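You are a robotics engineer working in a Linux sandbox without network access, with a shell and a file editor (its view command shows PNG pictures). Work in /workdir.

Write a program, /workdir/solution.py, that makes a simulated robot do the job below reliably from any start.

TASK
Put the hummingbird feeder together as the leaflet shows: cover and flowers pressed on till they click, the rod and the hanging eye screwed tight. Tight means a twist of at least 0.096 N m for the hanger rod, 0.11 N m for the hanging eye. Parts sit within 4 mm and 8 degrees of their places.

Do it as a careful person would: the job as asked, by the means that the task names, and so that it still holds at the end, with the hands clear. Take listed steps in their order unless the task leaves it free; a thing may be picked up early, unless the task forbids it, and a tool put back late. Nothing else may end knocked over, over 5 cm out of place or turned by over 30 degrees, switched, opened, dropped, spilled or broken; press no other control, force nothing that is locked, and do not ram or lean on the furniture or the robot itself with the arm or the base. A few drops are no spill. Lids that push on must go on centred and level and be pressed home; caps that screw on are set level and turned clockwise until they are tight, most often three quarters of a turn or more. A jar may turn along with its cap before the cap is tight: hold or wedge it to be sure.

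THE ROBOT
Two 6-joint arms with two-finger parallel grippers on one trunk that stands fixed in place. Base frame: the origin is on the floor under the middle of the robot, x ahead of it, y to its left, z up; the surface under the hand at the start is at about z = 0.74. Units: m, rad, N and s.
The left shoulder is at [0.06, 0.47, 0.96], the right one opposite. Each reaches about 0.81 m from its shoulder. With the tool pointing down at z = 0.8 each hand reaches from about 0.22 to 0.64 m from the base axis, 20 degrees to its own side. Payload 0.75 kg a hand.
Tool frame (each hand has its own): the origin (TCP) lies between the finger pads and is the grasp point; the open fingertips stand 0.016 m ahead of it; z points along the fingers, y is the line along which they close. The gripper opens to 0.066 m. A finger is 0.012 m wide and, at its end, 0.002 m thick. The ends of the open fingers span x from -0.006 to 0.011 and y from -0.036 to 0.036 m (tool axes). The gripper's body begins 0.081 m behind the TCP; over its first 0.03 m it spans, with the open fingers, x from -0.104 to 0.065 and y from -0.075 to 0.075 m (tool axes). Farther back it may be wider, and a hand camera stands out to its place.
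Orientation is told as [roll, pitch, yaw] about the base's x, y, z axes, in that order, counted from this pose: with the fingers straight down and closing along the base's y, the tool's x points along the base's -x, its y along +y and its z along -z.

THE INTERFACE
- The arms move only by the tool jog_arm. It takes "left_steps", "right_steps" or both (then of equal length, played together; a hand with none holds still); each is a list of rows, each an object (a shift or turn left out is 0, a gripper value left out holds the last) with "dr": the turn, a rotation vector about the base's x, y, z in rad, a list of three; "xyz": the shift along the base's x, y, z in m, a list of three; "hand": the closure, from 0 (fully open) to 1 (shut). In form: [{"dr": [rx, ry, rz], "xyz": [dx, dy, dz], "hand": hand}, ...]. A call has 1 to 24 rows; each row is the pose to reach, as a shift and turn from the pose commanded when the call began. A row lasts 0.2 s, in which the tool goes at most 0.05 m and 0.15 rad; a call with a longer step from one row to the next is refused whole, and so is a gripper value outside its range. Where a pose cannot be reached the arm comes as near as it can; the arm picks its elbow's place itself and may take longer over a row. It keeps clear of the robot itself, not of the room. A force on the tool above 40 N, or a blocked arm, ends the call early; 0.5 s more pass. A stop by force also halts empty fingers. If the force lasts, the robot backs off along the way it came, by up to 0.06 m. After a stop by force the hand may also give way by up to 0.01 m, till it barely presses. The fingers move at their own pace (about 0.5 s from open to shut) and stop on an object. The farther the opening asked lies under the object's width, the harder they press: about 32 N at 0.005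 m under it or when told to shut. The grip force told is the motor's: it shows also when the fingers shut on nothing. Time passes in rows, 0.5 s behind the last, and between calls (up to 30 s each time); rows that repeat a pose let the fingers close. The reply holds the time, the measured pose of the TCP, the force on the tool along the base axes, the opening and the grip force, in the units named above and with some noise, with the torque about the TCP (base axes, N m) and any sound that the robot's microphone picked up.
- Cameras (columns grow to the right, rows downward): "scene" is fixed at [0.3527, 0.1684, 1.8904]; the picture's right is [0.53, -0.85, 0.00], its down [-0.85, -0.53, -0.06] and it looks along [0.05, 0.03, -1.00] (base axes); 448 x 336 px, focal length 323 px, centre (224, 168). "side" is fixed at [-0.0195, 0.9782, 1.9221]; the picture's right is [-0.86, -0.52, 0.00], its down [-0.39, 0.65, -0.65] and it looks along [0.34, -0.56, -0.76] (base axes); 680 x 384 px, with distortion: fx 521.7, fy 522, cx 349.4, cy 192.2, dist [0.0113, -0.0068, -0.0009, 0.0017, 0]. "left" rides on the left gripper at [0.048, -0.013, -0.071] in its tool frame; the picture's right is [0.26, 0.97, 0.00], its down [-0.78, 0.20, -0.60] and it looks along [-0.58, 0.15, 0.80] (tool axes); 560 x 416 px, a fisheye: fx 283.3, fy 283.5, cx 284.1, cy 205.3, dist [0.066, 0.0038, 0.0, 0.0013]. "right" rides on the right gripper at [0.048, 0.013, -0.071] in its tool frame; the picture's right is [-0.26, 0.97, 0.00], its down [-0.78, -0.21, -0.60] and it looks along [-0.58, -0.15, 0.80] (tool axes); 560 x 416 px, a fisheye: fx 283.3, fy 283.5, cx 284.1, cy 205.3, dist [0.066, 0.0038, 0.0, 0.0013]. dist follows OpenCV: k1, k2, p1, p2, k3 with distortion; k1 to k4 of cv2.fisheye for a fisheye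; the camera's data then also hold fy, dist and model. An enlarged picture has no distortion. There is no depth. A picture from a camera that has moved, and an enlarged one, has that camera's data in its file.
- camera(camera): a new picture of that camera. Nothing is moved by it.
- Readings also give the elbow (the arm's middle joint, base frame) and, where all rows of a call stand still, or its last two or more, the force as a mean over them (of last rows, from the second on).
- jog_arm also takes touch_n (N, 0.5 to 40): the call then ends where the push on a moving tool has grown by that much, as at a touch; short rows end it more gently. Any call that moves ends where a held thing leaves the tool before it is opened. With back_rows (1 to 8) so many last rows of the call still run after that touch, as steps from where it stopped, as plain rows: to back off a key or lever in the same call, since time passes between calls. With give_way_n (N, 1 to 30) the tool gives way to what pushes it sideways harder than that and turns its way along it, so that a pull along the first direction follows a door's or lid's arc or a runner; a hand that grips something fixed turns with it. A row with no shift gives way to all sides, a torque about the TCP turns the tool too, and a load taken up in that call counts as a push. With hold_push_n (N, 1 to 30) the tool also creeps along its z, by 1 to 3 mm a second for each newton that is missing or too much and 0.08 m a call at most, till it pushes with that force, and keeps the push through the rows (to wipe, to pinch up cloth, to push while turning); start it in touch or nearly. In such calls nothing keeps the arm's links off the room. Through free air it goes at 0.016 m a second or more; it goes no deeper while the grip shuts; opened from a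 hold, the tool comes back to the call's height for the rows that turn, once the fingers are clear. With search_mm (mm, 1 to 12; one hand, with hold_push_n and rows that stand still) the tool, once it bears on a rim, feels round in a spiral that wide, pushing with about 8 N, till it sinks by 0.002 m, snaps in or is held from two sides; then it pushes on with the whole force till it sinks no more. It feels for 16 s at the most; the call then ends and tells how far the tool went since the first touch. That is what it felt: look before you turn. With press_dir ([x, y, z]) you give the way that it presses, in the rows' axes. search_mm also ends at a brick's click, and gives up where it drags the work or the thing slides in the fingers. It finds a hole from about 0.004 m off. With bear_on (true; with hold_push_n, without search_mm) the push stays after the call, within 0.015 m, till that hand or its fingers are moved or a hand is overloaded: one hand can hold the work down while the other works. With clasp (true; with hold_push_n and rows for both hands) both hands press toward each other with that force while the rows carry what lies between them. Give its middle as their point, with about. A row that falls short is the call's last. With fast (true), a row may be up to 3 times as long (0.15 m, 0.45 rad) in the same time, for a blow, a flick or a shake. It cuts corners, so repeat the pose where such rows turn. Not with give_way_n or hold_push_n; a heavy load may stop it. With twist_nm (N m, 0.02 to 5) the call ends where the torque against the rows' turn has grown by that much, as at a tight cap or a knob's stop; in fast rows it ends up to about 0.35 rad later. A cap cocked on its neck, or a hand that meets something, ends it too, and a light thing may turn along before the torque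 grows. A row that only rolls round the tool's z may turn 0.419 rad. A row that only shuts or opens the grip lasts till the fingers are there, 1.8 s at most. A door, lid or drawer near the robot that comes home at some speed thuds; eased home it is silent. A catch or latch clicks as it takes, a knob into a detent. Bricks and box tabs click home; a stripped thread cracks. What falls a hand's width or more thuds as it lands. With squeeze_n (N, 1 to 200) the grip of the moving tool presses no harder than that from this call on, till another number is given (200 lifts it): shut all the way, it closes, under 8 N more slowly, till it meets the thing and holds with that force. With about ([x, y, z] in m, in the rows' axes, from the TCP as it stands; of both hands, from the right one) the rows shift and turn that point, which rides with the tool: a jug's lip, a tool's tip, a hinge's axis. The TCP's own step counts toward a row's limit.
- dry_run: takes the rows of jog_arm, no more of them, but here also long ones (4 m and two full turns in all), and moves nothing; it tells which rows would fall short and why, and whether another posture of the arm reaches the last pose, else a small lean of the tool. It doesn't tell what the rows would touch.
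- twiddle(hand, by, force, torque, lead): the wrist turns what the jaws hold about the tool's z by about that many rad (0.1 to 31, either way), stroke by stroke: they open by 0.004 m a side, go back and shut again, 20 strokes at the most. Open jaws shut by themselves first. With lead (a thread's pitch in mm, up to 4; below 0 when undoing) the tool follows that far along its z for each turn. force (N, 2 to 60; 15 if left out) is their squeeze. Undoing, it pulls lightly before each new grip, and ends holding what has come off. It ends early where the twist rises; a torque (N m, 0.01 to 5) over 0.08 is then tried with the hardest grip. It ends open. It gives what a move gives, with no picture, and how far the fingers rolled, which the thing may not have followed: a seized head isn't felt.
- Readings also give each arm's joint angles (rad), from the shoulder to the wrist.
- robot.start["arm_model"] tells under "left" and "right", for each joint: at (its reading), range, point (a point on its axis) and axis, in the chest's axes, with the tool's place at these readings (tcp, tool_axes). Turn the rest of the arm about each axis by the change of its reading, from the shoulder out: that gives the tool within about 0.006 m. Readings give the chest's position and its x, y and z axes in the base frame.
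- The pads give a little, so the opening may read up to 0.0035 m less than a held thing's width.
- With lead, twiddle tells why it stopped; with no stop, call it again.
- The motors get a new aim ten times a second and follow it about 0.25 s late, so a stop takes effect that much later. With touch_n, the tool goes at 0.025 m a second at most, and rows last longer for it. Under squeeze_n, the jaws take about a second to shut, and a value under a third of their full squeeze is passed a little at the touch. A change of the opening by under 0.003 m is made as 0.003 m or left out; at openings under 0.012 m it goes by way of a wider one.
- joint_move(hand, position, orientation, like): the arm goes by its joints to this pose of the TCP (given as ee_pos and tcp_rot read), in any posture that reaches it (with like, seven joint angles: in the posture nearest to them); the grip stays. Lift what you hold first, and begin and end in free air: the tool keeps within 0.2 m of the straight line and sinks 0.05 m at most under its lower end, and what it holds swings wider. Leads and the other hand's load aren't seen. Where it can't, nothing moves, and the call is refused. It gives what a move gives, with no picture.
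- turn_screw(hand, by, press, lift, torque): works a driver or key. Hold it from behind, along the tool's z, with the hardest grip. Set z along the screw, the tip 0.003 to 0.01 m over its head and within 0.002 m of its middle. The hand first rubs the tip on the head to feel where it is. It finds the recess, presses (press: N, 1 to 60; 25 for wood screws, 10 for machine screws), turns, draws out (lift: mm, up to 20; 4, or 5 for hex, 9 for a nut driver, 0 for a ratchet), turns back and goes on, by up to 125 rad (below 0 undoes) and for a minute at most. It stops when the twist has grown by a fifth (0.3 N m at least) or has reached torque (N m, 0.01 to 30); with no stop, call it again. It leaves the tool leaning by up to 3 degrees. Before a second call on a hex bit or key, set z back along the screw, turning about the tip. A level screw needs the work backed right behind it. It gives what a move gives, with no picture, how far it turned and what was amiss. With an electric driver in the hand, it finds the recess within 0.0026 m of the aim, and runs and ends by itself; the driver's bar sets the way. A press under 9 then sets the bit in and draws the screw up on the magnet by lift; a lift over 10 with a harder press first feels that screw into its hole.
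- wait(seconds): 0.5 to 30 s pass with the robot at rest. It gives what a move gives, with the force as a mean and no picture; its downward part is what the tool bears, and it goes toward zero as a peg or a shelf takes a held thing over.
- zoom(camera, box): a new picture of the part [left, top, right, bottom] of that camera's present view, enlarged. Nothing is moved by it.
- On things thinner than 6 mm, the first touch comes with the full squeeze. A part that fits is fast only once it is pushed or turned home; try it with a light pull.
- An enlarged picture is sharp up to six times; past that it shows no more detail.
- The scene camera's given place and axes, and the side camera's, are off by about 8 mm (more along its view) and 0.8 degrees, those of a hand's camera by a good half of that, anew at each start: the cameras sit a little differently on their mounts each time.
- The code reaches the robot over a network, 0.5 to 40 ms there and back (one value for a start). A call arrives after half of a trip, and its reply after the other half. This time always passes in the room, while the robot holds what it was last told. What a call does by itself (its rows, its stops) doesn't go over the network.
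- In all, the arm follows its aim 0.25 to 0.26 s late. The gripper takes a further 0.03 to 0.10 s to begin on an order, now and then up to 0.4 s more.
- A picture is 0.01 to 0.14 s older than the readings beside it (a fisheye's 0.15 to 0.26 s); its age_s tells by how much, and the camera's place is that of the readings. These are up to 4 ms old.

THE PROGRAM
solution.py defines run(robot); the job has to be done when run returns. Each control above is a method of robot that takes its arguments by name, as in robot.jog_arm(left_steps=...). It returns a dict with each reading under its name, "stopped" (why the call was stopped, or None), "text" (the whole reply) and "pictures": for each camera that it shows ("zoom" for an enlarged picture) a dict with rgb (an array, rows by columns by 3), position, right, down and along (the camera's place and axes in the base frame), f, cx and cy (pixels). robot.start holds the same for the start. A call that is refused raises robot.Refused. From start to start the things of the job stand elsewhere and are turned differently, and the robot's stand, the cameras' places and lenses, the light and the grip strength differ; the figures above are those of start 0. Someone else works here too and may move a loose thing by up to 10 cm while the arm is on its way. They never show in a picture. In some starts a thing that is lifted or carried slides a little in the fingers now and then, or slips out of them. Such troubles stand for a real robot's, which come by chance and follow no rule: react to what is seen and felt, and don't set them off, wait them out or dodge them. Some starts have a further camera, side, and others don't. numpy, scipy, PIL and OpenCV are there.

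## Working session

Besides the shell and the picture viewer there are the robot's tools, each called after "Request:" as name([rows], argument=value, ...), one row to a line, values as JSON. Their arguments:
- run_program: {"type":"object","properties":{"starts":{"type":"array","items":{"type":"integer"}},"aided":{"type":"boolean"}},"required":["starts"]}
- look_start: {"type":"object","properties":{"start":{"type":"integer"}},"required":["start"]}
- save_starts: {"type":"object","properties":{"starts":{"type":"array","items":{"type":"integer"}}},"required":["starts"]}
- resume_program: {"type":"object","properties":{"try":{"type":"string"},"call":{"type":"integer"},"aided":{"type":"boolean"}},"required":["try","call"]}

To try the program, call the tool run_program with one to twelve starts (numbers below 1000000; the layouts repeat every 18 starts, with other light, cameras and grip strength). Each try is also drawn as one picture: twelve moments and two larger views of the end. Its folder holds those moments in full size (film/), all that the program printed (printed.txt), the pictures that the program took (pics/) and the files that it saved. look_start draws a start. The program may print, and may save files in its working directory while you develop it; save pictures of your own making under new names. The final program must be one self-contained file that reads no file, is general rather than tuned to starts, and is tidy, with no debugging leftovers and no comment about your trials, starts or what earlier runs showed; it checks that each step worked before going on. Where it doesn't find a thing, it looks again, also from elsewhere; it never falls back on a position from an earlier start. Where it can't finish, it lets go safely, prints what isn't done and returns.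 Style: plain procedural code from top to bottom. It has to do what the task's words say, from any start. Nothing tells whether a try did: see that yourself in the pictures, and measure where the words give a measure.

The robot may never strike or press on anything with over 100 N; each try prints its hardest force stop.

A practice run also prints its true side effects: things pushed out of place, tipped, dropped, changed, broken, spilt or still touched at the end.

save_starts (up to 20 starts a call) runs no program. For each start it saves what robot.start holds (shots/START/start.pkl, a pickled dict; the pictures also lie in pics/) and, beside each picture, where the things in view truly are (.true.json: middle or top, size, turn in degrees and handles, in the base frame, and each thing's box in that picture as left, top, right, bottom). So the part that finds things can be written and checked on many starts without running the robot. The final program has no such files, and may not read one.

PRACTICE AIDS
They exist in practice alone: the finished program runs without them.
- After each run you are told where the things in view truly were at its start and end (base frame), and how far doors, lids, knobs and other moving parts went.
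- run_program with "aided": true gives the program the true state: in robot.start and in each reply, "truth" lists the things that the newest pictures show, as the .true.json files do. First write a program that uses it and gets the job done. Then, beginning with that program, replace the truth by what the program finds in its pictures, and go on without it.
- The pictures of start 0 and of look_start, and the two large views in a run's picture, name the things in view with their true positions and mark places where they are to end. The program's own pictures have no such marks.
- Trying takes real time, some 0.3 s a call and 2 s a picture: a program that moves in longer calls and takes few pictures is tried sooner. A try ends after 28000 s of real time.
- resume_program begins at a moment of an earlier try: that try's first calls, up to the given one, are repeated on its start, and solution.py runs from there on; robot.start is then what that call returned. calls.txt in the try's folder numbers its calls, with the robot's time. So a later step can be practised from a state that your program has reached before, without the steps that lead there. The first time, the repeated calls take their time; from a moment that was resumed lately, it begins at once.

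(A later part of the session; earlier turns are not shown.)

```bash
cd /workdir && cat src/40_find.py src/50_calib.py
```

```text
# ---------------------------------------------------------------- finding the parts from above

AREA_LOW, AREA_HIGH = np.array([0.22, -0.45]), np.array([0.82, 0.76])
COUNTS = dict(ring=1, cover=1, bowl=1, moat=1, rod=1, flower=5, eye=1)
BANDS = dict(ring=(89, 93, 97, 103), cover=(0, 62, 70, 76), bowl=(0, 58, 68, 76), moat=(0, 22, 30, 35),
             flower=(0, 12, 18, 22), eye=(0, 8, 20, 24))
TRAY_HALF = np.array([0.165, 0.14])
RIM = 0.011


def scene_views():
    square = 0.17 * corners((-1, -1, 0), (1, 1, 0))
    return [close_view('scene', square + (x, y, TRAY)) for x in (0.39, 0.65) for y in (-0.3, 0.0, 0.3, 0.6)]


def map_point(cell, height):
    return np.array([*(AREA_LOW + np.asarray(cell) * MM), height])


def map_cells(points):
    return np.round((np.asarray(points)[..., :2] - AREA_LOW) / MM).astype(int)


def grown(mask, cells):
    return cv2.distanceTransform((~mask).astype(np.uint8), cv2.DIST_L2, 5) <= cells


def footprint(points):
    mask = np.zeros(map_cells(AREA_HIGH), np.uint8)
    return cv2.fillConvexPoly(mask, cv2.convexHull(map_cells(points)[:, ::-1].astype(np.int32)), 1) > 0


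def tray_distance(tray, points):
    """How far points lie outside a tray's edge; below 0 within it."""
    return (np.abs(apply(inverse(tray), points)[..., :2]) - TRAY_HALF).max(axis=-1)


def find_trays(image):
    white = cv2.resize(colour_share(image, 'white'), None, fx=0.5, fy=0.5, interpolation=cv2.INTER_AREA)
    grid = np.moveaxis(np.mgrid[-125:126, -125:126, :1], 0, -1)[:, :, 0] * 2 * MM
    yaws, scores = np.radians(np.arange(-20, 21, 2)), []
    for yaw in yaws:
        off = tray_distance(frame(turn(UP * yaw)), grid)
        inner, outer = (off < 0) & (off > -0.015), (off > 0) & (off < 0.015)
        scores.append(cv2.filter2D(white, -1, inner / inner.sum() - outer / outer.sum(), borderType=cv2.BORDER_CONSTANT))
    scores, trays = np.array(scores), []
    while len(trays) < 2 and scores.max() > 0.4:
        k, row, column = np.unravel_index(scores.argmax(), scores.shape)
        trays.append(frame(turn(UP * yaws[k]), map_point((2 * row + 0.5, 2 * column + 0.5), TABLE)))
        scores[:, max(0, row - 130):row + 130, max(0, column - 130):column + 130] = 0
    return trays


def support(point):
    """The height of the table or tray under a point."""
    return TRAY if any(tray_distance(tray, point) < -0.003 for tray in world.trays) else TABLE


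def map_table(views):
    """Note how much flat room there is at each cell, and points on the trays' rims and on foreign things."""
    image = top_view(views, AREA_LOW, AREA_HIGH, TRAY + 0.004)
    world.trays = find_trays(image)
    grid = np.moveaxis(np.mgrid[:image.shape[0], :image.shape[1], :1], 0, -1)[:, :, 0] * MM + (*AREA_LOW, TABLE)
    off = np.min([tray_distance(tray, grid) for tray in world.trays] + [np.ones(image.shape[:2])], axis=0)
    wood = (image[..., 0] > 0.7) & (image[..., 2] < 0.86 * image[..., 0]) & (image[..., 1] > 0.7 * image[..., 0])
    labels = cv2.connectedComponents((~grown(~wood, 3)).astype(np.uint8))[1]
    table = footprint(grid[(labels == np.bincount(labels[labels > 0]).argmax()) | (off < 0)][::7])
    known = wood | (off < 0.012)
    for part in world.parts:
        known |= grown(footprint(apply(part.pose, KINDS[part.kind].cloud)), 16)
    depth = cv2.distanceTransform((table & ~known).astype(np.uint8), cv2.DIST_L2, 5) * MM
    foreign, rim = depth > 0.012, (off < 0.002) & (off > -0.009)
    world.room = cv2.distanceTransform(np.pad(table & ~grown(foreign, 12) & ~rim, 1).astype(np.uint8),
                                       cv2.DIST_L2, 5)[1:-1, 1:-1] * MM
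    world.fixed = np.vstack([(grid + RIM * UP)[::3, ::3][rim[::3, ::3]],
                             (grid + 2.5 * depth[..., None] * UP)[::6, ::6][foreign[::6, ::6]]])


def round_spots(share, kind, count):
    """The cells of the map that look most like a round part of this kind."""
    first, last, out_first, out_last = BANDS[kind]
    radius = np.hypot(*np.mgrid[-out_last:out_last + 1, -out_last:out_last + 1])
    inner, outer = (radius >= first) & (radius <= last), (radius >= out_first) & (radius <= out_last)
    score = cv2.filter2D(share, -1, inner / inner.sum() - outer / outer.sum())
    spots = []
    while len(spots) < count and score.max() > 0.35:
        spots.append(np.unravel_index(score.argmax(), score.shape))
        cv2.circle(score, (int(spots[-1][1]), int(spots[-1][0])), last + 8, 0, -1)
    return spots


def lying_pose(kind, middle, angle):
    """A part on its side, its top toward angle."""
    R = turn(UP * angle) @ turn([0, np.pi / 2, 0])
    return frame(R, middle - R[:, 2] * KINDS[kind].height / 2)


def rod_guesses(share):
    brass = cv2.blur(share, (3, 3)) > 0.3
    labels = cv2.connectedComponents(grown(brass, 11).astype(np.uint8))[1] * brass
    guesses = []
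    for label in np.flatnonzero(np.bincount(labels.ravel()) > 400)[1:]:
        cells = np.argwhere(labels == label)
        way = np.linalg.eigh(np.cov(cells.T))[1][:, 1]
        along = (cells - cells.mean(axis=0)) @ way
        if 100 < np.ptp(along) < 180:
            middle = map_point(cells.mean(axis=0) + way * (along.max() + along.min()) / 2, TRAY + 0.009)
            guesses.append([lying_pose('rod', middle, np.arctan2(way[1], way[0]) + flip) for flip in (0, np.pi)])
    return guesses


def upright_guesses(share, kind, lift):
    period = dict(ring=0.4, cover=0.4, flower=0.4, eye=1.0).get(kind)
    yaws = np.arange(6) * period * np.pi / 6 if period else [0.0]
    return [[frame(turn(UP * yaw), map_point(spot, support(map_point(spot, 0)) + lift)) for yaw in yaws]
            for spot in round_spots(share, kind, COUNTS[kind] + 2)]


def best_view(views, point):
    return max(views, key=lambda view: np.minimum(project(view, point), view['rgb'].shape[1::-1] - project(view, point)).min())


def resting_spread(pose, height=0.0006):
    """How a part that stands or lies on a level top may differ from a guess, about its own axes."""
    level = np.abs(pose[2, :3]) > 0.7
    return np.r_[np.where(level, 0.3, 0.003), np.where(level, height, 0.01)]


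def detect(views, wanted, known=(), lift=0.0):
    """Find so many parts of each kind in the scene camera's pictures, beside the known ones."""
    level, camera = TRAY + 0.011, views[0]['pose'][:3, 3]
    image = top_view(views, AREA_LOW, AREA_HIGH, level)
    for part in known:
        rays = apply(part.pose, KINDS[part.kind].cloud) - camera
        image[grown(footprint(camera + rays * (level - camera[2]) / rays[:, 2:]), 3)] = 0
    shares = {colour: colour_share(image, colour) for colour in CONTRAST}
    found = []
    for kind in [kind for kind in COUNTS if wanted.get(kind)]:
        share = shares[KINDS[kind].colour]
        fits = []
        for guesses in rod_guesses(share) if kind == 'rod' else upright_guesses(share, kind, lift):
            view = best_view(views, guesses[0][:3, 3])
            fits.append(max((fit([view], kind, pose, resting_spread(pose), (8, 5, 3, 2, 2)) for pose in guesses),
                            key=lambda result: result[1]))
        note('detect', kind, [round(score, 2) for _, score in fits])
        for pose, score in sorted(fits, key=lambda result: -result[1])[:wanted[kind]]:
            if score > 0.15:
                found.append(SimpleNamespace(kind=kind, pose=pose, seated=False, hole=None))
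                share[footprint(apply(pose, KINDS[kind].cloud))] = 0
    return found


def the(kind):
    for part in world.parts:
        if part.kind == kind:
            return part
    raise Trouble(f'the {kind} is not to be seen')


def seated(kind=None):
    return [part for part in world.parts if part.seated and kind in (None, part.kind)]

# ---------------------------------------------------------------- learning the arms' and cameras' errors

ARM_SPREAD = np.repeat([0.04, 0.015, 0.01, 0.008, 0.005], [6, 3, 3, 3, 3])
SHOT_SPREAD = np.repeat([0.002, 0.0004], 3)
SCENE_SPREAD = np.repeat([0.015, 0.012], 3)


def looking_pose(side, target, axes, distance):
    """The tool's pose at which its camera has target in the clear part of its picture."""
    camera = target - axes @ unit(np.array([-0.28, 0.0, 1.0])) * distance
    return frame(axes, camera - axes @ world.arms[side].mount[:3, 3])


def survey_poses(side, count):
    """Poses that look at the parts and differ so much that the arm's errors can be told apart."""
    places = lambda *kinds: [part.pose[:3, 3] for part in world.parts if part.kind in kinds]
    cover, flowers = middle(the('cover')), np.mean(places('flower', 'eye'), axis=0)
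    targets = [(cover + flowers) / 2, flowers, cover] + places('ring' if side == 'left' else 'moat')
    cloud, random, choices = obstacles(), np.random.default_rng(0), []
    for _ in range(4000):
        yaw, lean, roll = random.uniform((-np.pi, -0.6, -0.5), (np.pi, 0.8, 0.5))
        T = looking_pose(side, targets[random.integers(len(targets))], tool_axes(yaw, lean) @ turn([roll, 0, 0]),
                         random.uniform(0.19, 0.27))
        q = joints_for(side, T)
        if (len(choices) < 150 and within_limits(q + 0.1) and within_limits(q - 0.2) and abs(q[3]) < 1.3
                and clearance(T, OPEN, cloud) > 0.06):
            camera = inverse(true_camera(side, q))
            effect = twist_jacobian(lambda errors: camera @ true_camera(side, q, errors), np.zeros(18))
            choices.append((T, q, effect * ARM_SPREAD / SHOT_SPREAD[:, None]))
    known, chosen = np.eye(18), []
    for _ in range(count):
        best = max(range(len(choices)), key=lambda k: np.linalg.slogdet(known + choices[k][2].T @ choices[k][2])[1])
        known += choices[best][2].T @ choices[best][2]
        chosen.append(choices.pop(best)[:2])
    poses, here = [], joints(side)
    while chosen:
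        T, here = chosen.pop(int(np.argmin([np.abs(q - here).sum() for _, q in chosen])))
        poses.append(T)
    return poses


def rough_aim(view):
    """The turn of a hand's camera that lays the known parts best over their colours in its picture."""
    turns = np.radians(np.mgrid[-9:9.1:1.5, -9:9.1:1.5, -4:4.1:4].reshape(3, -1).T)
    matrices, score = Rotation.from_rotvec(turns).as_matrix(), -0.5 * np.linalg.norm(turns, axis=1)
    for colour in ('red', 'gold'):
        share = cv2.GaussianBlur(colour_share(balanced(view), colour), (0, 0), 3)
        for part in [part for part in world.parts if KINDS[part.kind].colour == colour]:
            cloud = KINDS[part.kind].cloud
            points = apply(inverse(view['pose']) @ part.pose, cloud[::len(cloud) // 30])
            score = score + np.sqrt(KINDS[part.kind].radius / 0.014) * sample(share, pixels(view, points @ matrices)).mean(axis=1)
    return np.r_[turns[score.argmax()], 0, 0, 0]


def adjust(views, parts, reaches):
    """Fit the errors of the arms and the scene camera, and the parts' places, to all pictures at once."""
    spreads = dict(left=ARM_SPREAD, right=ARM_SPREAD, scene=SCENE_SPREAD)
    values = dict(left=world.arms['left'].errors, right=world.arms['right'].errors, scene=world.scene_errors)
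    origins = [part.pose for part in parts]
    for k, part in enumerate(parts):
        spreads[k], values[k] = resting_spread(part.pose) * (1, 1, 1, 2, 2, 1), np.zeros(6)
        if part.kind == 'flower':
            spreads[k][:2] = 0.05
    for k, view in enumerate(views):
        spreads['shot', k], values['shot', k] = SHOT_SPREAD, view['aim']
    ends = np.cumsum([len(value) for value in values.values()])
    slots = {key: np.arange(end - len(values[key]), end) for key, end in zip(values, ends)}
    x = np.concatenate(list(values.values()))
    for reach in reaches:
        prior = np.concatenate([spreads[key] * (1e-3 if isinstance(key, tuple) and views[key[1]]['camera'] == 'scene' else
                                                max(1, reach - 3) if isinstance(key, tuple) else 1) for key in values]) ** -2
        H, b = np.diag(prior), -prior * x
        effects = [twist_jacobian(lambda y: origin @ twist(y), x[slots[k]]) for k, origin in enumerate(origins)]
        for n, view in enumerate(views):
            own = np.r_[slots[view['camera']], slots['shot', n]]

            def camera_at(y):
                return camera_pose(view, y[:-6]) @ twist(y[-6:])
            camera, moved = camera_at(x[own]), twist_jacobian(camera_at, x[own])
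            view['support'] = 0
            for k, part in enumerate(parts):
                m = match(view, part.kind, origins[k] @ twist(x[slots[k]]), reach, camera)
                if len(m.off) < max(10, m.absent):
                    continue
                weight = weights(m.off * (0.5 if reach > 3 else 1), reach) * 0.5
                J, columns = m.effect @ np.c_[-moved, effects[k]], np.r_[own, slots[k]]
                H[np.ix_(columns, columns)] += J.T * weight @ J
                b[columns] += J.T * weight @ m.off
                view['support'] += np.sum(np.abs(m.off) < 0.7)
        x = x + np.linalg.solve(H, b)
    world.scene_errors = x[slots['scene']]
    for side in SIDES:
        world.arms[side].errors = x[slots[side]]
    for k, part in enumerate(parts):
        part.pose = origins[k] @ twist(x[slots[k]])
    for k, view in enumerate(views):
        view['aim'], view['pose'] = x[slots['shot', k]], camera_pose(view)


def look_over_table():
    """Park the arms and find the feeder and the loose parts with the scene camera."""
    for side in SIDES:
        withdraw(side)
    views = scene_views()
    if 'scene' not in world.white:
        world.white['scene'] = white_of(np.vstack([view['rgb'] for view in views]))
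        world.trays = find_trays(top_view(views, AREA_LOW, AREA_HIGH, TRAY + 0.004))
    if seated():
        mark = (seated('ring') or seated('bowl'))[0]
        found = detect(views, {mark.kind: 1}, lift=mark.pose[2, 3] - support(middle(mark)))
        if not found:
            raise Trouble('the feeder is not to be seen')
        shift = (found[0].pose - mark.pose)[:3, 3] * (1, 1, 0)
        note('feeder shift', 1000 * shift)
        for part in seated() if np.linalg.norm(shift) > 0.005 else []:
            part.pose = shifted(part.pose, shift)
    world.parts = seated() + detect(views, {kind: COUNTS[kind] - len(seated(kind)) for kind in COUNTS}, seated())
    note('TABLE', [(part.kind, (1000 * middle(part)[:2]).round().astype(int).tolist()) for part in world.parts if not part.seated], views=views)
    return views


def learn_errors():
    """Look at the parts from many poses and work out where the hands and cameras truly are."""
    views = look_over_table()
    for _ in range(3):
        map_table(views)
        marks = [part for part in world.parts if part.kind != 'bowl']
        for view in views:
            view['aim'] = np.zeros(6)
        for side in SIDES:
            shots = []
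            for T in survey_poses(side, 12):
                travel(side, T, margin=0.04)
                shots.append(wide_view(side))
            withdraw(side)
            world.white[side] = white_of(np.vstack([view['rgb'] for view in shots]))
            for batch in (shots[:2], shots[2:5], shots[5:]):
                for view in batch:
                    view['pose'] = camera_pose(view)
                    view['aim'] = rough_aim(view)
                views += batch
                adjust(views, marks, (12, 9, 6, 4, 3))
        adjust(views, marks, (3, 2, 2, 2))
        world.trays = find_trays(top_view(views[:8], AREA_LOW, AREA_HIGH, TRAY + 0.004))
        note('survey', np.array([v['support'] for v in views[8:]]), np.degrees(np.std([v['aim'][:3] for v in views[8:]],0)))
        views = look_over_table()
        if all(any(part.kind == mark.kind and gap(middle(part), middle(mark)) < 0.005 for part in world.parts)
               for mark in marks):
            break
    map_table(views)
```

```bash
cd /workdir && cat src/60_handle.py
```

```text
# ---------------------------------------------------------------- planning grips

# height of the grip on the part, how far the fingertips' lowest corner reaches past it, width there, opening to come with
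HOLDS = dict(bowl=(26, 9, 17.4, 34), ring=(7.3, 4.5, 5.7, 18), cover=(21, 7, 32, 46), flower=(20, 6.5, 26, 40),
             rod=(46, 4.3, 18, 30), moat=(13, 8, 50, 64), eye=(11, 7, 17.6, 34))
LEANS = dict(bowl=(-30, 30), ring=(0, 0), cover=(-50, 55), flower=(-50, 55), rod=(-90, -45), moat=(-50, 55), eye=(-50, 55))
HOVER = 0.045


def grasp_pose(kind, yaw, lean):
    """The tool's pose in the part's axes; the rod is taken as it lies, the other parts as they stand."""
    height, past = np.array(HOLDS[kind][:2]) * MM
    R = tool_axes(yaw, lean)
    down = (np.sign(lean) * heading(yaw) if kind == 'rod' else -UP) @ R
    aside = np.tanh(10 * down[0]) * max(0, 0.0065 - past / (abs(down[0]) + down[2]))
    ahead = (past - (TIP_HALF - abs(aside)) * abs(down[0])) / down[2]
    point = height * UP + (0.092 * heading(yaw - np.pi / 2) if kind == 'ring' else 0)
    return frame(R, point + R @ (0 if kind == 'eye' else -TIP[0] - aside, 0, ahead - TIP[2]))


def grasp_yaws(part):
    if part.kind == 'eye':
        return np.radians([90, 270])
    if part.kind == 'flower':
        return np.radians(np.arange(18, 360, 36))
    if part.kind == 'ring':
        return np.radians(np.arange(5) * 72 + 126)
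    if part.kind == 'rod':
        upward = np.arctan2(part.pose[2, 1], part.pose[2, 0])
        return upward + np.radians(np.r_[-20:21:5, 160:201:5])
    return np.radians(np.arange(0, 360, 15))


def grasp_leans(part):
    low, high = LEANS[part.kind]
    return np.radians([lean for lean in range(low, high + 1, 5) if lean % 10 == 0 or abs(lean) > 40])


def posture_cost(side, T, width, cloud, least=0.002):
    """How awkward it is to come down to the pose T; inf where it cannot be done."""
    cost = 0.0
    for height in (0, HOVER):
        q = joints_for(side, shifted(T, height * UP))
        if not within_limits(q):
            return np.inf
        cost = max(cost, 0.3 * abs(q[3]) + 0.05 * abs(q[5]) + 1.5 * max(0, 0.9 - q[2]) + 1.5 * max(0, 0.7 - q[4]))
    room = min(clearance(shifted(T, height * UP), width, cloud) for height in (0, 0.015, 0.03))
    lean = angle_between(T[:3, 2], -UP)
    cost += sum(gap(T[:3, 3], failed[:3, 3]) < 0.02 and turn_between(T, failed) < 0.5 for failed in world.failed)
    return cost + 40 * max(0, 0.01 - room) + 0.7 * lean ** 2 + 0.15 * lean if room > least else np.inf


def best_pick(side, part, lean, cloud):
    width = HOLDS[part.kind][3] * MM
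    return min((posture_cost(side, part.pose @ grasp_pose(part.kind, yaw, lean), width, cloud), yaw)
               for yaw in grasp_yaws(part))


def best_drop(side, kind, grasp, seat, cloud):
    """The cost and the tool's pose for setting a part so held on a seat, turned about the upright as suits the arm."""
    width, centre = (HOLDS[kind][2] + 10) * MM, frame(None, apply(seat, (0, 0, KINDS[kind].height / 2)))
    poses = [centre @ frame(turn(UP * yaw)) @ inverse(centre) @ seat @ grasp for yaw in np.radians(np.arange(0, 360, 12))]
    return min(((posture_cost(side, T, width, cloud), T) for T in poses), key=lambda choice: choice[0])


def plan_move(part, seats, leans):
    """The cheapest way to take the part to one of the seats: cost, side, lean and the seat's key."""
    cloud, best = obstacles(part), (np.inf, None, None, None)
    picks = sorted((*best_pick(side, part, lean, cloud), side, lean) for side in SIDES for lean in leans)
    for cost, yaw, side, lean in picks:
        for key, seat in seats.items():
            if cost < best[0]:
                total = cost + best_drop(side, part.kind, grasp_pose(part.kind, yaw, lean), seat, cloud)[0]
                best = (total, side, lean, key) if total < best[0] else best
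    return best


# ---------------------------------------------------------------- choosing places

def free_spots(part, room, apart):
    """Level places with so much room from rims and edges, and so far apart from the other parts."""
    spots = AREA_LOW + np.argwhere(world.room[::10, ::10] > room) * 10 * MM
    for other in world.parts:
        if other is not part:
            axis = apply(other.pose, np.linspace(0, KINDS[other.kind].height, 8)[:, None] * UP)
            distance = np.linalg.norm(spots[:, None] - axis[:, :2], axis=2).min(axis=1)
            spots = spots[distance > KINDS[other.kind].radius + apart]
    return spots


def shoulder_gap(side, spots):
    return np.linalg.norm(spots[..., :2] - world.arms[side].shoulder[:2], axis=-1)


def moved_to(part, spot):
    """The part's pose if it stood at the spot as it stands now."""
    here, there = middle(part), np.r_[spot, 0]
    return shifted(part.pose, (there - here) * (1, 1, 0) + (support(there) - support(here)) * UP)


def best_spots(spots, costs, count):
    """The cheapest few spots, no two of them close together."""
    chosen = []
    for spot in spots[np.argsort(costs)]:
        if len(chosen) < count and all(gap(spot, other) > 0.03 for other in chosen):
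            chosen.append(spot)
    return chosen


def site_cost(spots):
    """The left arm has to stand upright over the feeder; the right one should reach it as well as may be."""
    return shoulder_gap('right', spots) + 10 * np.maximum(0, np.abs(shoulder_gap('left', spots) - 0.45) - 0.06)


def handy_spots(part, side):
    """Free places for a part, within easy reach of this arm and of the left one."""
    radius = max(KINDS[part.kind].radius, KINDS[part.kind].height / 2)
    spots = free_spots(part, radius + 0.015, radius + 0.03)
    return best_spots(spots, np.maximum(*[np.abs(shoulder_gap(arm, spots) - 0.4) for arm in ('left', side)]), 16)


def plan_relay(part, seats, leans):
    """Where to put a part first so that it can go on to a seat from there: cost, side, lean and place."""
    near = min(SIDES, key=lambda side: shoulder_gap(side, middle(part)))
    start, best = part.pose, (np.inf, None, None, None)
    for count, spot in enumerate(handy_spots(part, near)):
        place = moved_to(part, spot)
        cost, side, lean, _ = plan_move(part, {0: place}, grasp_leans(part))
        if cost < best[0]:
            part.pose = place
            cost += plan_move(part, seats, leans)[0]
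            part.pose = start
            best = (cost, side, lean, place) if cost < best[0] else best
        if count >= 3 and np.isfinite(best[0]):
            break
    return best


# ---------------------------------------------------------------- looking at parts from near by

def box_of(part, margin):
    cloud = KINDS[part.kind].cloud
    return apply(part.pose, corners(cloud.min(axis=0) - margin, cloud.max(axis=0) + margin))


def reaches(view, part, off):
    """Ever shorter search lengths for a part that may lie so far off."""
    reach = off * view['f'] / np.linalg.norm(middle(part) - view['pose'][:3, 3])
    return [r for r in (40, 28, 20, 14, 10, 7) if r < reach] + [7, 5, 3, 3, 2, 2]


def locate(view, part, spread, off, least=0.15, pivot=None, twists=((0, 0, 0),)):
    pivot = part.pose if pivot is None else pivot
    starts = [pivot @ frame(turn(spin)) @ inverse(pivot) @ part.pose for spin in twists]
    pose, score = max((fit([view], part.kind, start, spread, reaches(view, part, far), pivot)
                       for start in starts for far in (off, 0.4 * off)), key=lambda result: result[1])
    note('locate', part.kind, round(score, 2), 1000 * (pose - part.pose)[:3, 3], np.degrees(turn_vector(pose[:3, :3] @ part.pose[:3, :3].T)), view=view, parts=[(part.kind, pose)])
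    if score < least:
        raise Trouble(f'the {part.kind} is not where it was')
    part.pose = pose


def look_at(side, part, off=0.005):
    spins = [-0.4, 0, 0.4] if part.kind == 'flower' else [0]
    locate(close_view(side, box_of(part, off + 0.003)), part, resting_spread(part.pose, 2e-5), off,
           twists=[(0, 0, spin) for spin in spins])


def look_in_hand(side, part, *more):
    """See how the part sits in the fingers; gives the picture, which also holds the points in more."""
    part.pose = tool(side) @ part.in_hand
    view = wide_view(side) if part.kind == 'ring' else close_view(side, np.vstack([box_of(part, 0.004), *more]))
    hand = true_tool(side, view['joints'])
    twists = [(0, 0, spin) for spin in (np.arange(-4, 5) * 0.08 if part.kind == 'ring' else [0])]
    locate(view, part, (0.02, 0.05, 0.1, 0.002, 0.0005, 0.002), 0.004, 0.15, hand @ frame(None, 0.7 * TIP), twists)
    part.in_hand = inverse(hand) @ part.pose
    return view


def feeder_base():
    """The part of the feeder that tells best where it stands."""
    return (seated('cover') or seated('bowl'))[0]


def look_at_feeder(view, mark=None, off=0.004, least=0.15):
    """Find the feeder in a picture by one of its parts; gives that part's pose as this very picture has it."""
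    mark = mark or feeder_base()
    before = mark.pose
    locate(view, mark, (0.01, 0.01, 0.05, 0.01, 0.01, 0.0015), off, least)
    seen, spin = mark.pose, turn_vector(mark.pose[:3, :3] @ before[:3, :3].T) * UP * (mark.kind == 'cover')
    move = frame(turn(spin), (*seen[:2, 3], before[2, 3])) @ frame(None, -before[:3, 3])
    mark.pose = before
    for part in seated():
        part.pose = move @ part.pose
    return seen


def look_down_on(side, part, distance):
    """Hold the camera straight over a part and take a picture of it."""
    withdraw(SIDES[side == 'left'])
    cloud = obstacles()
    poses = [looking_pose(side, middle(part), tool_axes(yaw, -0.27), distance) for yaw in np.radians(np.arange(0, 360, 20))]
    cost, T = min(((posture_cost(side, T, OPEN, cloud) + 0.1 * turn_between(T, tool(side)), T) for T in poses),
                  key=lambda choice: choice[0])
    if not np.isfinite(cost):
        raise Trouble(f'the {side} hand cannot look down on the {part.kind}')
    set_opening(side, OPEN)
    travel(side, T)
    return close_view(side, box_of(part, 0.012))


# ---------------------------------------------------------------- taking, carrying and setting down

def lower(side, goal):
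    """Go down to the pose goal in stages that the arm's springiness takes up, as long as the tool follows."""
    while True:
        start = tool(side)
        depth = start[2, 3] - goal[2, 3]
        end = shifted(goal, (depth - 0.011 if depth > 0.013 else 0) * UP)
        follow(side, [joints_for(side, between(start, end, share)) for share in (0.25, 0.5, 0.75, 1, 1)], touch_n=15)
        note('lower', round(1000 * depth, 1), 1000 * (tool(side) - goal)[:3, 3], world.reading[side + '_force'])
        if depth <= 0.013 or tool(side)[2, 3] > end[2, 3] + 0.004:
            return


def press(side, force, **options):
    start = tool(side)
    reply = push(side, [dict(xyz=[0, 0, 0])] * 6, force, **options)
    note('press', force, options, 1000 * (tool(side) - start)[:3, 3], reply['stopped'], reply[side + '_force'], world.heard)


def holds(side, kind):
    return abs(opening(side) - HOLDS[kind][2] * MM + 0.001) < 0.004


def check_grip(side, kind):
    if not holds(side, kind):
        raise Trouble(f'the {kind} is not between the fingers')


def pick_pose(side, part, lean):
    cost, yaw = best_pick(side, part, lean, obstacles(part))
    if not np.isfinite(cost):
        raise Trouble(f'the {side} hand cannot get at the {part.kind}')
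    return part.pose @ grasp_pose(part.kind, yaw, lean)


def take(side, part, lean):
    """Come down over a part, look at it once more, and close the fingers on it."""
    note('TAKE', part.kind, side, np.degrees(lean), 1000 * middle(part))
    withdraw(SIDES[side == 'left'])
    set_opening(side, OPEN)
    travel(side, shifted(pick_pose(side, part, lean), HOVER * UP))
    look_at(side, part)
    goal = pick_pose(side, part, lean)
    set_opening(side, HOLDS[part.kind][3] * MM)
    if turn_between(tool(side), goal) > 0.1:
        travel(side, shifted(goal, HOVER * UP))
    settle(side, shifted(goal, (HOLDS[part.kind][1] + 6) * MM * UP), 0.001)
    world.failed.append(goal)
    lower(side, goal)
    if tool(side)[2, 3] > goal[2, 3] + 0.004:
        raise Trouble(f'the fingers met something beside the {part.kind}')
    set_opening(side, 0)
    note('grip', 1000 * (tool(side) - goal)[:3, 3], opening(side), world.reading[side + '_gripper_force'])
    check_grip(side, part.kind)
    world.failed.pop()
    world.arms[side].load, part.rest = part, part.pose
    part.in_hand = inverse(tool(side)) @ part.pose
    part.in_hand[1, 3] -= (inverse(tool(side)) @ goal)[1, 3]


def aimed(side, part, seat):
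    """The tool's pose that puts the held part on the seat, turned about the upright as it is now."""
    centre = frame(None, (0, 0, KINDS[part.kind].height / 2))
    offset = (tool(side) @ part.in_hand)[:3, :3] @ seat[:3, :3].T
    yaw = np.arctan2(offset[1, 0] - offset[0, 1], offset[0, 0] + offset[1, 1])
    return frame(turn(UP * yaw) @ seat[:3, :3], (seat @ centre)[:3, 3]) @ inverse(part.in_hand @ centre)


def carry_over(side, part, seat, height):
    cost, goal = best_drop(side, part.kind, inverse(part.in_hand), seat, obstacles(part))
    if not np.isfinite(cost):
        raise Trouble(f'the {side} hand cannot bring the {part.kind} to its place')
    check_free(side, line_to(side, shifted(tool(side), 0.02 * UP), 0.01))
    travel(side, shifted(goal, height * UP), part)
    check_grip(side, part.kind)


def let_go(side, part, seat):
    """Open the fingers on a part that rests on the seat, and draw them away."""
    pose = aimed(side, part, seat) @ part.in_hand
    part.pose = pose if part.seated else shifted(pose, (tool(side) @ part.in_hand - pose)[:3, 3] * (1, 1, 0))
    set_opening(side, (HOLDS[part.kind][2] + 12) * MM)
    world.arms[side].load = None
    away = -tool(side)[:3, 2] * 0.05 + 0.01 * UP if part.seated and part.kind == 'rod' else HOVER * UP
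    check_free(side, line_to(side, shifted(tool(side), away)))


def set_down(side, part, place):
    """Stand the held part on the table or a tray, and see where it has come to rest."""
    carry_over(side, part, place, 0.02)
    with suppress(Trouble):
        look_in_hand(side, part)
    goal = aimed(side, part, place)
    settle(side, shifted(goal, 0.007 * UP), 0.002)
    lower(side, shifted(goal, -0.003 * UP))
    let_go(side, part, place)
    set_opening(side, OPEN)
    look_at(side, part)
```

```bash
cd /workdir && cat src/70_steps.py src/80_run.py; cat dev/tail.py dev/full.py; cat build.sh lg.sh tb.sh
```

```text
# ---------------------------------------------------------------- putting parts on the feeder

# height on the feeder's base part when home; how far above that a part first meets the feeder, and comes to rest
SEATS = dict(ring=(12.6, 21.4, 0), cover=(27.5, 6.5, 1.7), flower=(3.5, 7.5, 0.5), rod=(-4.2, 31, 7.6),
             moat=(100, 31.7, 0), eye=(124, 7.1, 4.1))


def seat_of(kind, hole=None):
    place = np.eye(4) if hole is None else fifths(0.044)[hole]
    return feeder_base().pose @ shifted(place, SEATS[kind][0] * MM * UP)


def fetch(kind, holes=(None,)):
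    """Take a part in the hand that can bring it home, by way of a nearer place if need be; gives hand, part, hole."""
    seats = {hole: seat_of(kind, hole) for hole in holes}
    loose = sorted((part for part in world.parts if part.kind == kind and not part.seated),
                   key=lambda part: gap(middle(part), middle(feeder_base())))
    if not loose:
        raise Trouble(f'the {kind} is not to be seen')
    for relay, part in [(relay, part) for relay in (False, True) for part in loose]:
        leans = [0.0] if kind == 'eye' else grasp_leans(part)
        if relay:
            cost, side, lean, place = plan_relay(part, seats, leans)
            if np.isfinite(cost):
                take(side, part, lean)
                set_down(side, part, place)
        cost, side, lean, hole = plan_move(part, seats, leans)
        note('PLAN', kind, relay, cost, side, lean, hole)
        if np.isfinite(cost):
            if kind == 'cover':
                look_at_feeder(look_down_on('left', the('bowl'), 0.19), least=0.25)
            take(side, part, lean)
            return side, part, hole
    raise Trouble(f'no hand can bring the {kind} to the feeder')


def sight(side, part, hole):
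    """Look at the held part and at the feeder; gives the tool's pose that brings the part home."""
    mark = the('moat') if part.kind == 'eye' else feeder_base()
    view = look_in_hand(side, part, box_of(mark, 0.005))
    if part.kind == 'cover':
        return aimed(side, part, seat_of('cover'))
    seen = look_at_feeder(view, mark)
    seat = seat_of(part.kind, hole)
    reach = min(seat[2, 3] - mark.pose[2, 3], 0.03)
    point = seat[:3, 3] * (1, 1, 0) + (mark.pose[2, 3] + reach) * UP
    return aimed(side, part, shifted(seat, apply(seen @ inverse(mark.pose), point) - point))


def insert(side, part, hole=None):
    """Line the held part up over its seat by sight, and lower it till it rests there."""
    mouth, rest = np.array(SEATS[part.kind][1:]) * MM
    carry_over(side, part, seat_of(part.kind, hole), mouth + 0.018)
    if part.kind == 'eye':
        swing_to(side, np.r_[joints(side)[:5], STROKE_START])
    for attempt in range(6):
        for count in range(4):
            goal = shifted(sight(side, part, hole), (attempt > 1) * 0.0012 * heading(attempt * np.pi / 2))
            miss = (tool(side) - goal)[:3, 3] - (mouth + 0.004) * UP
            note('miss', 1000 * miss)
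            if np.linalg.norm(miss * (1, 1, 0.2)) < 0.0009:
                break
            settle(side, shifted(goal, (mouth + 0.005) * UP), 0.0006)
        world.heard = []
        lower(side, shifted(goal, (rest - 0.002) * UP))
        down = goal[2, 3] + rest + min(0.003, 0.4 * (mouth - rest))
        if tool(side)[2, 3] > down and part.kind in ('flower', 'cover') and not clicked():
            press(side, 10, search_mm=3)
        note('z', 1000 * (tool(side) - goal)[:3, 3])
        check_grip(side, part.kind)
        if clicked() or tool(side)[2, 3] < down and (part.kind in ('flower', 'cover') or rests(side, part)):
            return
        check_free(side, line_to(side, shifted(goal, (mouth + 0.014) * UP), 0.01))
    raise Trouble(f'the {part.kind} does not go onto its seat')


def rests(side, part):
    """Whether the held part is seen to be down on its seat."""
    mouth, rest = np.array(SEATS[part.kind][1:]) * MM
    goal = sight(side, part, None)
    miss = (tool(side) - goal)[:3, 3] - rest * UP
    note('rests', 1000 * miss, np.degrees(turn_between(tool(side), goal)))
    return gap(miss, (0, 0)) < 0.004 and miss[2] < min(0.005, 0.5 * (mouth - rest))


def clicked():
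    return any(word in sound for sound in world.heard for word in ('snap', 'click'))


def press_home(side, part):
    for force in (10, 15, 20, 25, 30):
        if not clicked():
            press(side, force)
    press(side, 1)
    if not clicked():
        raise Trouble(f'the {part.kind} did not click')


def leave_on_feeder(side, part, hole=None):
    seat = seat_of(part.kind, hole)
    part.seated, part.hole = True, hole
    let_go(side, part, seat)


# ---------------------------------------------------------------- screwing

# twist asked for, pitch, height of the fingertips on the part, and the turn of the hand back to a new grip
THREADS = dict(rod=(0.096, 1.25 * MM, 94 * MM, 1.5 * np.pi), eye=(0.11, 1.0 * MM, 4 * MM, np.pi))
STROKE_START, STROKE_END = -2.5, 2.2
TWIST_MARGIN = 0.06


def roll(side, axis, angles, force, **options):
    """Turn the hand about its axis while it pushes; gives the twist that it then bears, and whether it was stopped."""
    reply = push(side, [dict(dr=(axis * angle).tolist()) for angle in angles], force, **options)
    note('roll', round(angles[-1], 2), round(joints(side)[5], 2), 1000 * tool(side)[:3, 3], round(-axis @ reply[side + '_moment'], 3), reply[side + '_force'], opening(side), reply['stopped'], world.heard)
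    return -axis @ reply[side + '_moment'], bool(reply['stopped'])


def upright_pose(side, part):
    """The tool straight over a part that is on its way down its thread, with the wrist wound back."""
    point = apply(seat_of(part.kind), (0, 0, max(part.to_go, 0) + THREADS[part.kind][2] + TIP[2]))
    T = frame(tool_axes(0.0), point)
    for _ in range(2):
        T = T @ frame(turn(UP * (part.wrist - joints_for(side, T)[5])))
    return T


def grip_anew(side, part):
    """See where the feeder stands now, and close the open fingers round the part."""
    look_at_feeder(close_view(side, box_of(feeder_base(), 0.008)), off=0.006)
    goal = upright_pose(side, part)
    settle(side, goal, 0.001)
    set_opening(side, 0)
    note('regrip', 1000 * (tool(side) - goal)[:3, 3], opening(side))
    check_grip(side, part.kind)


def stroke(side, wanted, force):
    """Turn the held part on while pressing the feeder onto the table; tells whether it bore the wanted twist."""
    axis = forward(side, world.arms[side].command)[:3, 2]
    while joints(side)[5] < STROKE_END - 0.1:
        angle = min(STROKE_END - joints(side)[5], 3.0)
        angles = np.linspace(0, angle, int(angle / 0.16) + 2)[1:]
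        borne, stopped = roll(side, axis, [*angles, angle, angle, angle], force, twist_nm=0.1)
        if stopped or borne > 0.1:
            twists = [1.0, 1.0]
            while len(twists) < 11 and max(twists[-2:]) > 0.09:
                twists.append(roll(side, axis, [0.04, 0.08, 0.08, 0.08, 0.08], force + 3)[0])
                if sum(twist > wanted for twist in twists[2:]) == 2:
                    return True
            if len(twists) == 11 or abs(opening(side) - 0.017) > 0.003:
                return False
    return False


def screw_tight(side, part):
    """Turn a part that the fingers hold from above, stroke by stroke, until it is tight."""
    tight, pitch, _, back = THREADS[part.kind]
    world.arms[side].load, part.seated = None, True
    while part.to_go > -3 * pitch:
        start = joints(side)[5]
        done = stroke(side, tight + TWIST_MARGIN, 5 + 4 * np.clip(-part.to_go / pitch, 0, 1.5))
        part.to_go -= (joints(side)[5] - start) / (2 * np.pi) * pitch
        part.pose = shifted(seat_of(part.kind), max(part.to_go, 0) * UP)
        part.wrist = joints(side)[5] - (back if joints(side)[5] - back > JOINT_LOW[5] + 0.1 else 0)
        note('STROKE', done, 1000 * part.to_go)
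        press(side, 1)
        set_opening(side, 0.046)
        if done:
            check_free(side, line_to(side, shifted(tool(side), 0.05 * UP)))
            return
        lifted = joints_for(side, shifted(tool(side), 0.012 * UP))
        check_free(side, follow(side, [lifted, *np.linspace(lifted, np.r_[lifted[:5], part.wrist], 34)[1:]]))
        grip_anew(side, part)
    raise Trouble(f'the {part.kind} does not come tight')


# ---------------------------------------------------------------- the steps of the leaflet

def place_bowl():
    """Stand the bowl where the ring has room and the arms can work over it."""
    bowl = the('bowl')
    for room, apart in ((0.095, 0.125), (0.085, 0.11), (0.075, 0.1)):
        spots = free_spots(bowl, room, apart)
        if len(spots) and site_cost(spots).min() < 1.1:
            break
    if not len(spots):
        raise Trouble('there is no room for the feeder')
    site = spots[site_cost(spots).argmin()]
    note('SITE', site, room, site_cost(site))
    if gap(site, middle(bowl)) > 0.015:
        place = moved_to(bowl, site)
        cost, side, lean, _ = plan_move(bowl, {0: place}, grasp_leans(bowl))
        if not np.isfinite(cost):
            raise Trouble('no hand can move the bowl')
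        take(side, bowl, lean)
        set_down(side, bowl, place)
    bowl.seated = True


def put_on(kind):
    side, part, _ = fetch(kind)
    insert(side, part)
    if kind == 'cover':
        press_home(side, part)
    leave_on_feeder(side, part)


def open_holes():
    return [hole for hole in range(5) if all(part.hole != hole for part in world.parts)]


def press_in_flower():
    KINDS['cover'] = make_cover(open_holes())
    if not seated('flower'):
        look_at_feeder(look_down_on('left', the('cover'), 0.19), least=0.3)
    side, flower, hole = fetch('flower', open_holes())
    insert(side, flower, hole)
    press_home(side, flower)
    leave_on_feeder(side, flower, hole)
    KINDS['cover'] = make_cover(open_holes())


def screw_on(kind):
    """Set the rod or the eye on its thread, if it is not there yet, and turn it tight."""
    if not seated(kind):
        side, part, _ = fetch(kind)
        insert(side, part)
        part.to_go, part.wrist = SEATS[kind][2] * MM, STROKE_START
        if kind == 'eye':
            return screw_tight(side, part)
        leave_on_feeder(side, part)
    part = the(kind)
    part.pose = shifted(seat_of(kind), max(part.to_go, 0) * UP)
    withdraw('right')
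    set_opening('left', 0.046)
    travel('left', shifted(upright_pose('left', part), 0.055 * UP))
    grip_anew('left', part)
    screw_tight('left', part)


# ---------------------------------------------------------------- the job

STEPS = [('stand the bowl in a free place', place_bowl), ('put the ring on', lambda: put_on('ring')),
         ('press the cover on', lambda: put_on('cover')), *[('press a flower in', press_in_flower)] * 5,
         ('screw the rod in', lambda: screw_on('rod')), ('put the moat on', lambda: put_on('moat')),
         ('screw the eye on', lambda: screw_on('eye'))]
TRIES = 5


def begin(robot):
    world.robot, world.reading, world.lenses = robot, robot.start, robot.start['pictures']
    world.arms = {side: describe_arm(robot.start, side) for side in SIDES}
    for side in SIDES:
        world.arms[side].command = joints(side)
    world.scene_errors, world.white, world.fixed = np.zeros(6), {}, np.zeros((0, 3))
    world.parts, world.trays, world.heard, world.failed = [], [], [], []
    KINDS['cover'] = make_cover(range(5))


def free_hand(side):
    """After a trouble: stand what the hand still holds on a free place, and draw the fingers clear."""
    arm = world.arms[side]
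    part = arm.load
    if part and holds(side, part.kind):
        part.pose, cloud = part.rest, obstacles(part)
        places = [moved_to(part, spot) for spot in handy_spots(part, side)] + [part.rest]
        place = next((place for place in places
                      if np.isfinite(best_drop(side, part.kind, inverse(part.in_hand), place, cloud)[0])), part.rest)
        line_to(side, shifted(tool(side), 0.035 * UP), 0.01)
        set_down(side, part, place)
    elif not arm.parked:
        arm.load = None
        set_opening(side, min(OPEN, opening(side) + 0.012))
        line_to(side, raised(side, tool(side), tool(side)[2, 3] + 0.05))


def attempt(name, step):
    """Look over the table and do a step; after a trouble free the hands and begin it anew."""
    for count in range(TRIES):
        try:
            for side in SIDES if count else ():
                free_hand(side)
            look_over_table()
            return step()
        except (Trouble, world.robot.Refused) as trouble:
            print(f'Trying to {name}: {trouble}')
            note('TROUBLE', name, trouble)
    raise Trouble(f'could not {name}')


def run(robot):
    begin(robot)
    done = 0
    try:
        learn_errors()
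        for name, step in STEPS:
            note('STEP', name)
            attempt(name, step)
            done += 1
    except (Trouble, robot.Refused) as trouble:
        print(f'Giving up: {trouble}. Not done:', '; '.join(name for name, _ in STEPS[done:]))
    for side in SIDES:
        for finish in (free_hand, withdraw) if done < len(STEPS) else (withdraw,):
            try:
                finish(side)
            except (Trouble, robot.Refused) as trouble:
                print(f'Clearing the {side} hand: {trouble}')

# ---- development only
import pickle as _pk, time as _time
np.set_printoptions(precision=2,suppress=True,linewidth=200)
TRUTH={}; _call=call; NCALL=[0]; NPIC=[0]
def call(control, **a):
    NCALL[0]+=1
    before={h:read_pose(h) for h in SIDES}
    r=_call(control, **a)
    if r.get('truth') is not None and r.get('pictures') and getattr(world.robot,'real',1):
        for t in r['truth']: TRUTH[(t['name'],t.get('id'))]=t
        _pk.dump((NCALL[0],r['truth']),open('truth.pkl','ab'))
    if 'left_ee_pos' in r:
        for h in SIDES:
            rows=a.get(h+'_steps')
            if rows or a.get('hand')==h:
                want=1000*np.array(rows[-1].get('xyz',(0,0,0))) if rows else np.zeros(3)
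                got=1000*(read_pose(h)-before[h])[:3,3]
                o={k:v for k,v in a.items() if not k.endswith('_steps')}
                open('trace.txt','a').write(f"[{NCALL[0]}] {control} {h[0]} n={len(rows or [])} want {want} got {got} F {r[h+'_force']} M {r[h+'_moment']} gap {r[h+'_finger_gap']} {o} {r['stopped'] or ''} {[x for x in r['text'].splitlines() if not x.startswith(('t:','left','right','chest','stop')) and 'joints allow' not in x]}\n")
    return r
_follow=follow
def follow(side,path,**o):
    arm=world.arms[side]; q0=joints(side); l0=arm.lead.copy(); aims,lead=aims_along(side,path)
    st=_follow(side,path,**o)
    if getattr(world.robot,'real',1): _pk.dump(dict(n=NCALL[0],side=side,q0=q0,l0=l0,aim=aims[-1],lead=lead,q1=joints(side),goal=path[-1],F=world.reading[side+'_force'],M=world.reading[side+'_moment'],st=st,o=o),open('moves.pkl','ab'))
    return st
def overlay(view,parts,scale=1,cam=None):
    im=cv2.resize(view['rgb'],None,fx=scale,fy=scale,interpolation=cv2.INTER_CUBIC)
    for p in parts:
        m=match(view,p.kind,p.pose,3,cam)
        if not hasattr(m,'places'): continue
        for u,k in zip(m.places,m.found): cv2.circle(im,tuple(np.round(((u+.5)*scale-.5)*8).astype(int).tolist()),6,(0,255,0) if k else (0,80,255),-1,cv2.LINE_AA,3)
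    return im
LOG=[]
def note(*a,view=None,parts=(),views=None):
    if views is not None and getattr(world.robot,'real',1):
        _pk.dump([{k:v for k,v in w.items() if k!='balanced'} for w in views],open(f't{NCALL[0]:04d}.pkl','wb'))
        cv2.imwrite(f't{NCALL[0]:04d}.jpg',(np.clip(top_view(views,AREA_LOW,AREA_HIGH,TRAY+.011),0,1.15)*220).astype(np.uint8)[::-1,::-1,::-1])
    s=' '.join([f'[{NCALL[0]}]']+[str(x) for x in a])
    if view is not None:
        NPIC[0]+=1; name=f'v{NCALL[0]:04d}_{NPIC[0]}'; s+=' '+name
        if getattr(world.robot,'real',1):
            _pk.dump(({k:v for k,v in view.items() if k!='balanced'},parts,{h:tool(h) for h in SIDES}),open(name+'.pkl','wb'))
            cv2.imwrite(name+'.jpg',overlay(view,[SimpleNamespace(kind=k,pose=T) for k,T in parts])[:,:,::-1])
    LOG.append(s)
    if getattr(world.robot,'real',1): open('log.txt','a').write(s+'\n')
    else: print(s)
def checkpoint(name):
    call('wait',seconds=.5)
    _pk.dump((NCALL[0],{k:v for k,v in vars(world).items() if k not in('robot',)}),open(f'state_{name}.pkl','wb')); note('CHECKPOINT',name)
def restore(robot,path):
    NCALL[0],d=_pk.load(open(path,'rb')); vars(world).update(d); world.robot=robot
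    for a in world.arms.values():
        if not hasattr(a,'play'): a.play=PLAY.copy(); a.lead=np.zeros(6)
        a.load=getattr(a,'load',None)
    for p in world.parts: p.seated=getattr(p,'seated',False); p.hole=getattr(p,'hole',None); p.pose[:3,:3]=Rotation.from_matrix(p.pose[:3,:3]).as_matrix()
    world.heard=[]; world.failed=getattr(world,'failed',[])
    if any(p.kind=='cover' for p in world.parts): KINDS['cover']=make_cover([] if all(p.seated for p in world.parts if p.kind=='flower') else open_holes())
    if 'left_ee_pos' in robot.start: world.reading=robot.start
    for h,a in world.arms.items():
        if not hasattr(a,'command'): a.command=joints(h)+a.lead
def truth_parts(things):
    out=[]
    for t in things:
        n=t['name'].split()[-1]
        if n not in KINDS: continue
        c=np.array(t['centre']); R=turn(UP*np.radians(t['yaw']-90))
        if n=='rod': R=turn(UP*np.radians(t['yaw']+180))@turn([np.pi/2,0,0])
        out.append(SimpleNamespace(kind=n,pose=frame(R,c-R[:,2]*KINDS[n].height/2)))
    return out
def rel(A,B):
    D=inverse(A)@B; return 1000*D[:3,3], np.degrees(turn_vector(D[:3,:3]))
_attempt=attempt; NSTEP=[0]
def attempt(name,step):
    checkpoint(f'{NSTEP[0]:02d}'); NSTEP[0]+=1
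    note('clock',round(_time.time()-T0),round(_time.process_time()))
    return _attempt(name,step)
T0=_time.time()
#!/bin/bash
# build.sh [dev files...]  -> solution.py
cd /workdir; cat src/[0-9]*.py > solution.py
for f in "$@"; do cat dev/$f.py >> solution.py; done
python3 -m py_compile solution.py
#!/bin/bash
# lg.sh run [from] [to]: short log
awk -v n=${2:-0} -v m=${3:-99999} '{k=substr($1,2)+0; if (k>=n && k<=m) print}' $(ls -d runs/$1*|head -1)/log.txt | grep -v "detect\|CHECK\|TABLE\|clock" | sed -e 's/stopped in row \([0-9]*\) ([a-z]* hand): the force on the tool changed.*got/TOUCH/; s/stopped in row.*torque grew.*one/TWIST/; s/  */ /g' | cut -c1-${W:-150}
#!/bin/bash
# tb.sh run [lines before]: lines before each distinct trouble
./lg.sh $1 | grep -v "feeder shift\|STEP\|PLAN\|not to be seen" | sed -e 's/ v0[0-9_]*$//; s/stopped in row.*tool; the.*/LEFT/' | grep -B${2:-4} "TROUBLE" | cut -c1-${W:-105}
```

```bash
cd /workdir; ls runs | tail -12; ls runs/041_start7 | head -30
```

```text
038_start6
039_start1
039_start2
039_start3
039_start6
040_start1
041_start2
041_start3
041_start5
041_start6
041_start7
041_start8
calls.txt
film
film.png
log.txt
moves.pkl
pics
printed.txt
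solution.py
state_00.pkl
state_01.pkl
state_02.pkl
t0011.jpg
t0011.pkl
t0102.jpg
t0102.pkl
t0111.jpg
t0111.pkl
t0147.jpg
t0147.pkl
trace.txt
truth.pkl
v0116_1.jpg
v0116_1.pkl
v0127_2.jpg
v0127_2.pkl
v0136_3.jpg
v0136_3.pkl
v0151_4.jpg
v0151_4.pkl
v0162_5.jpg
```

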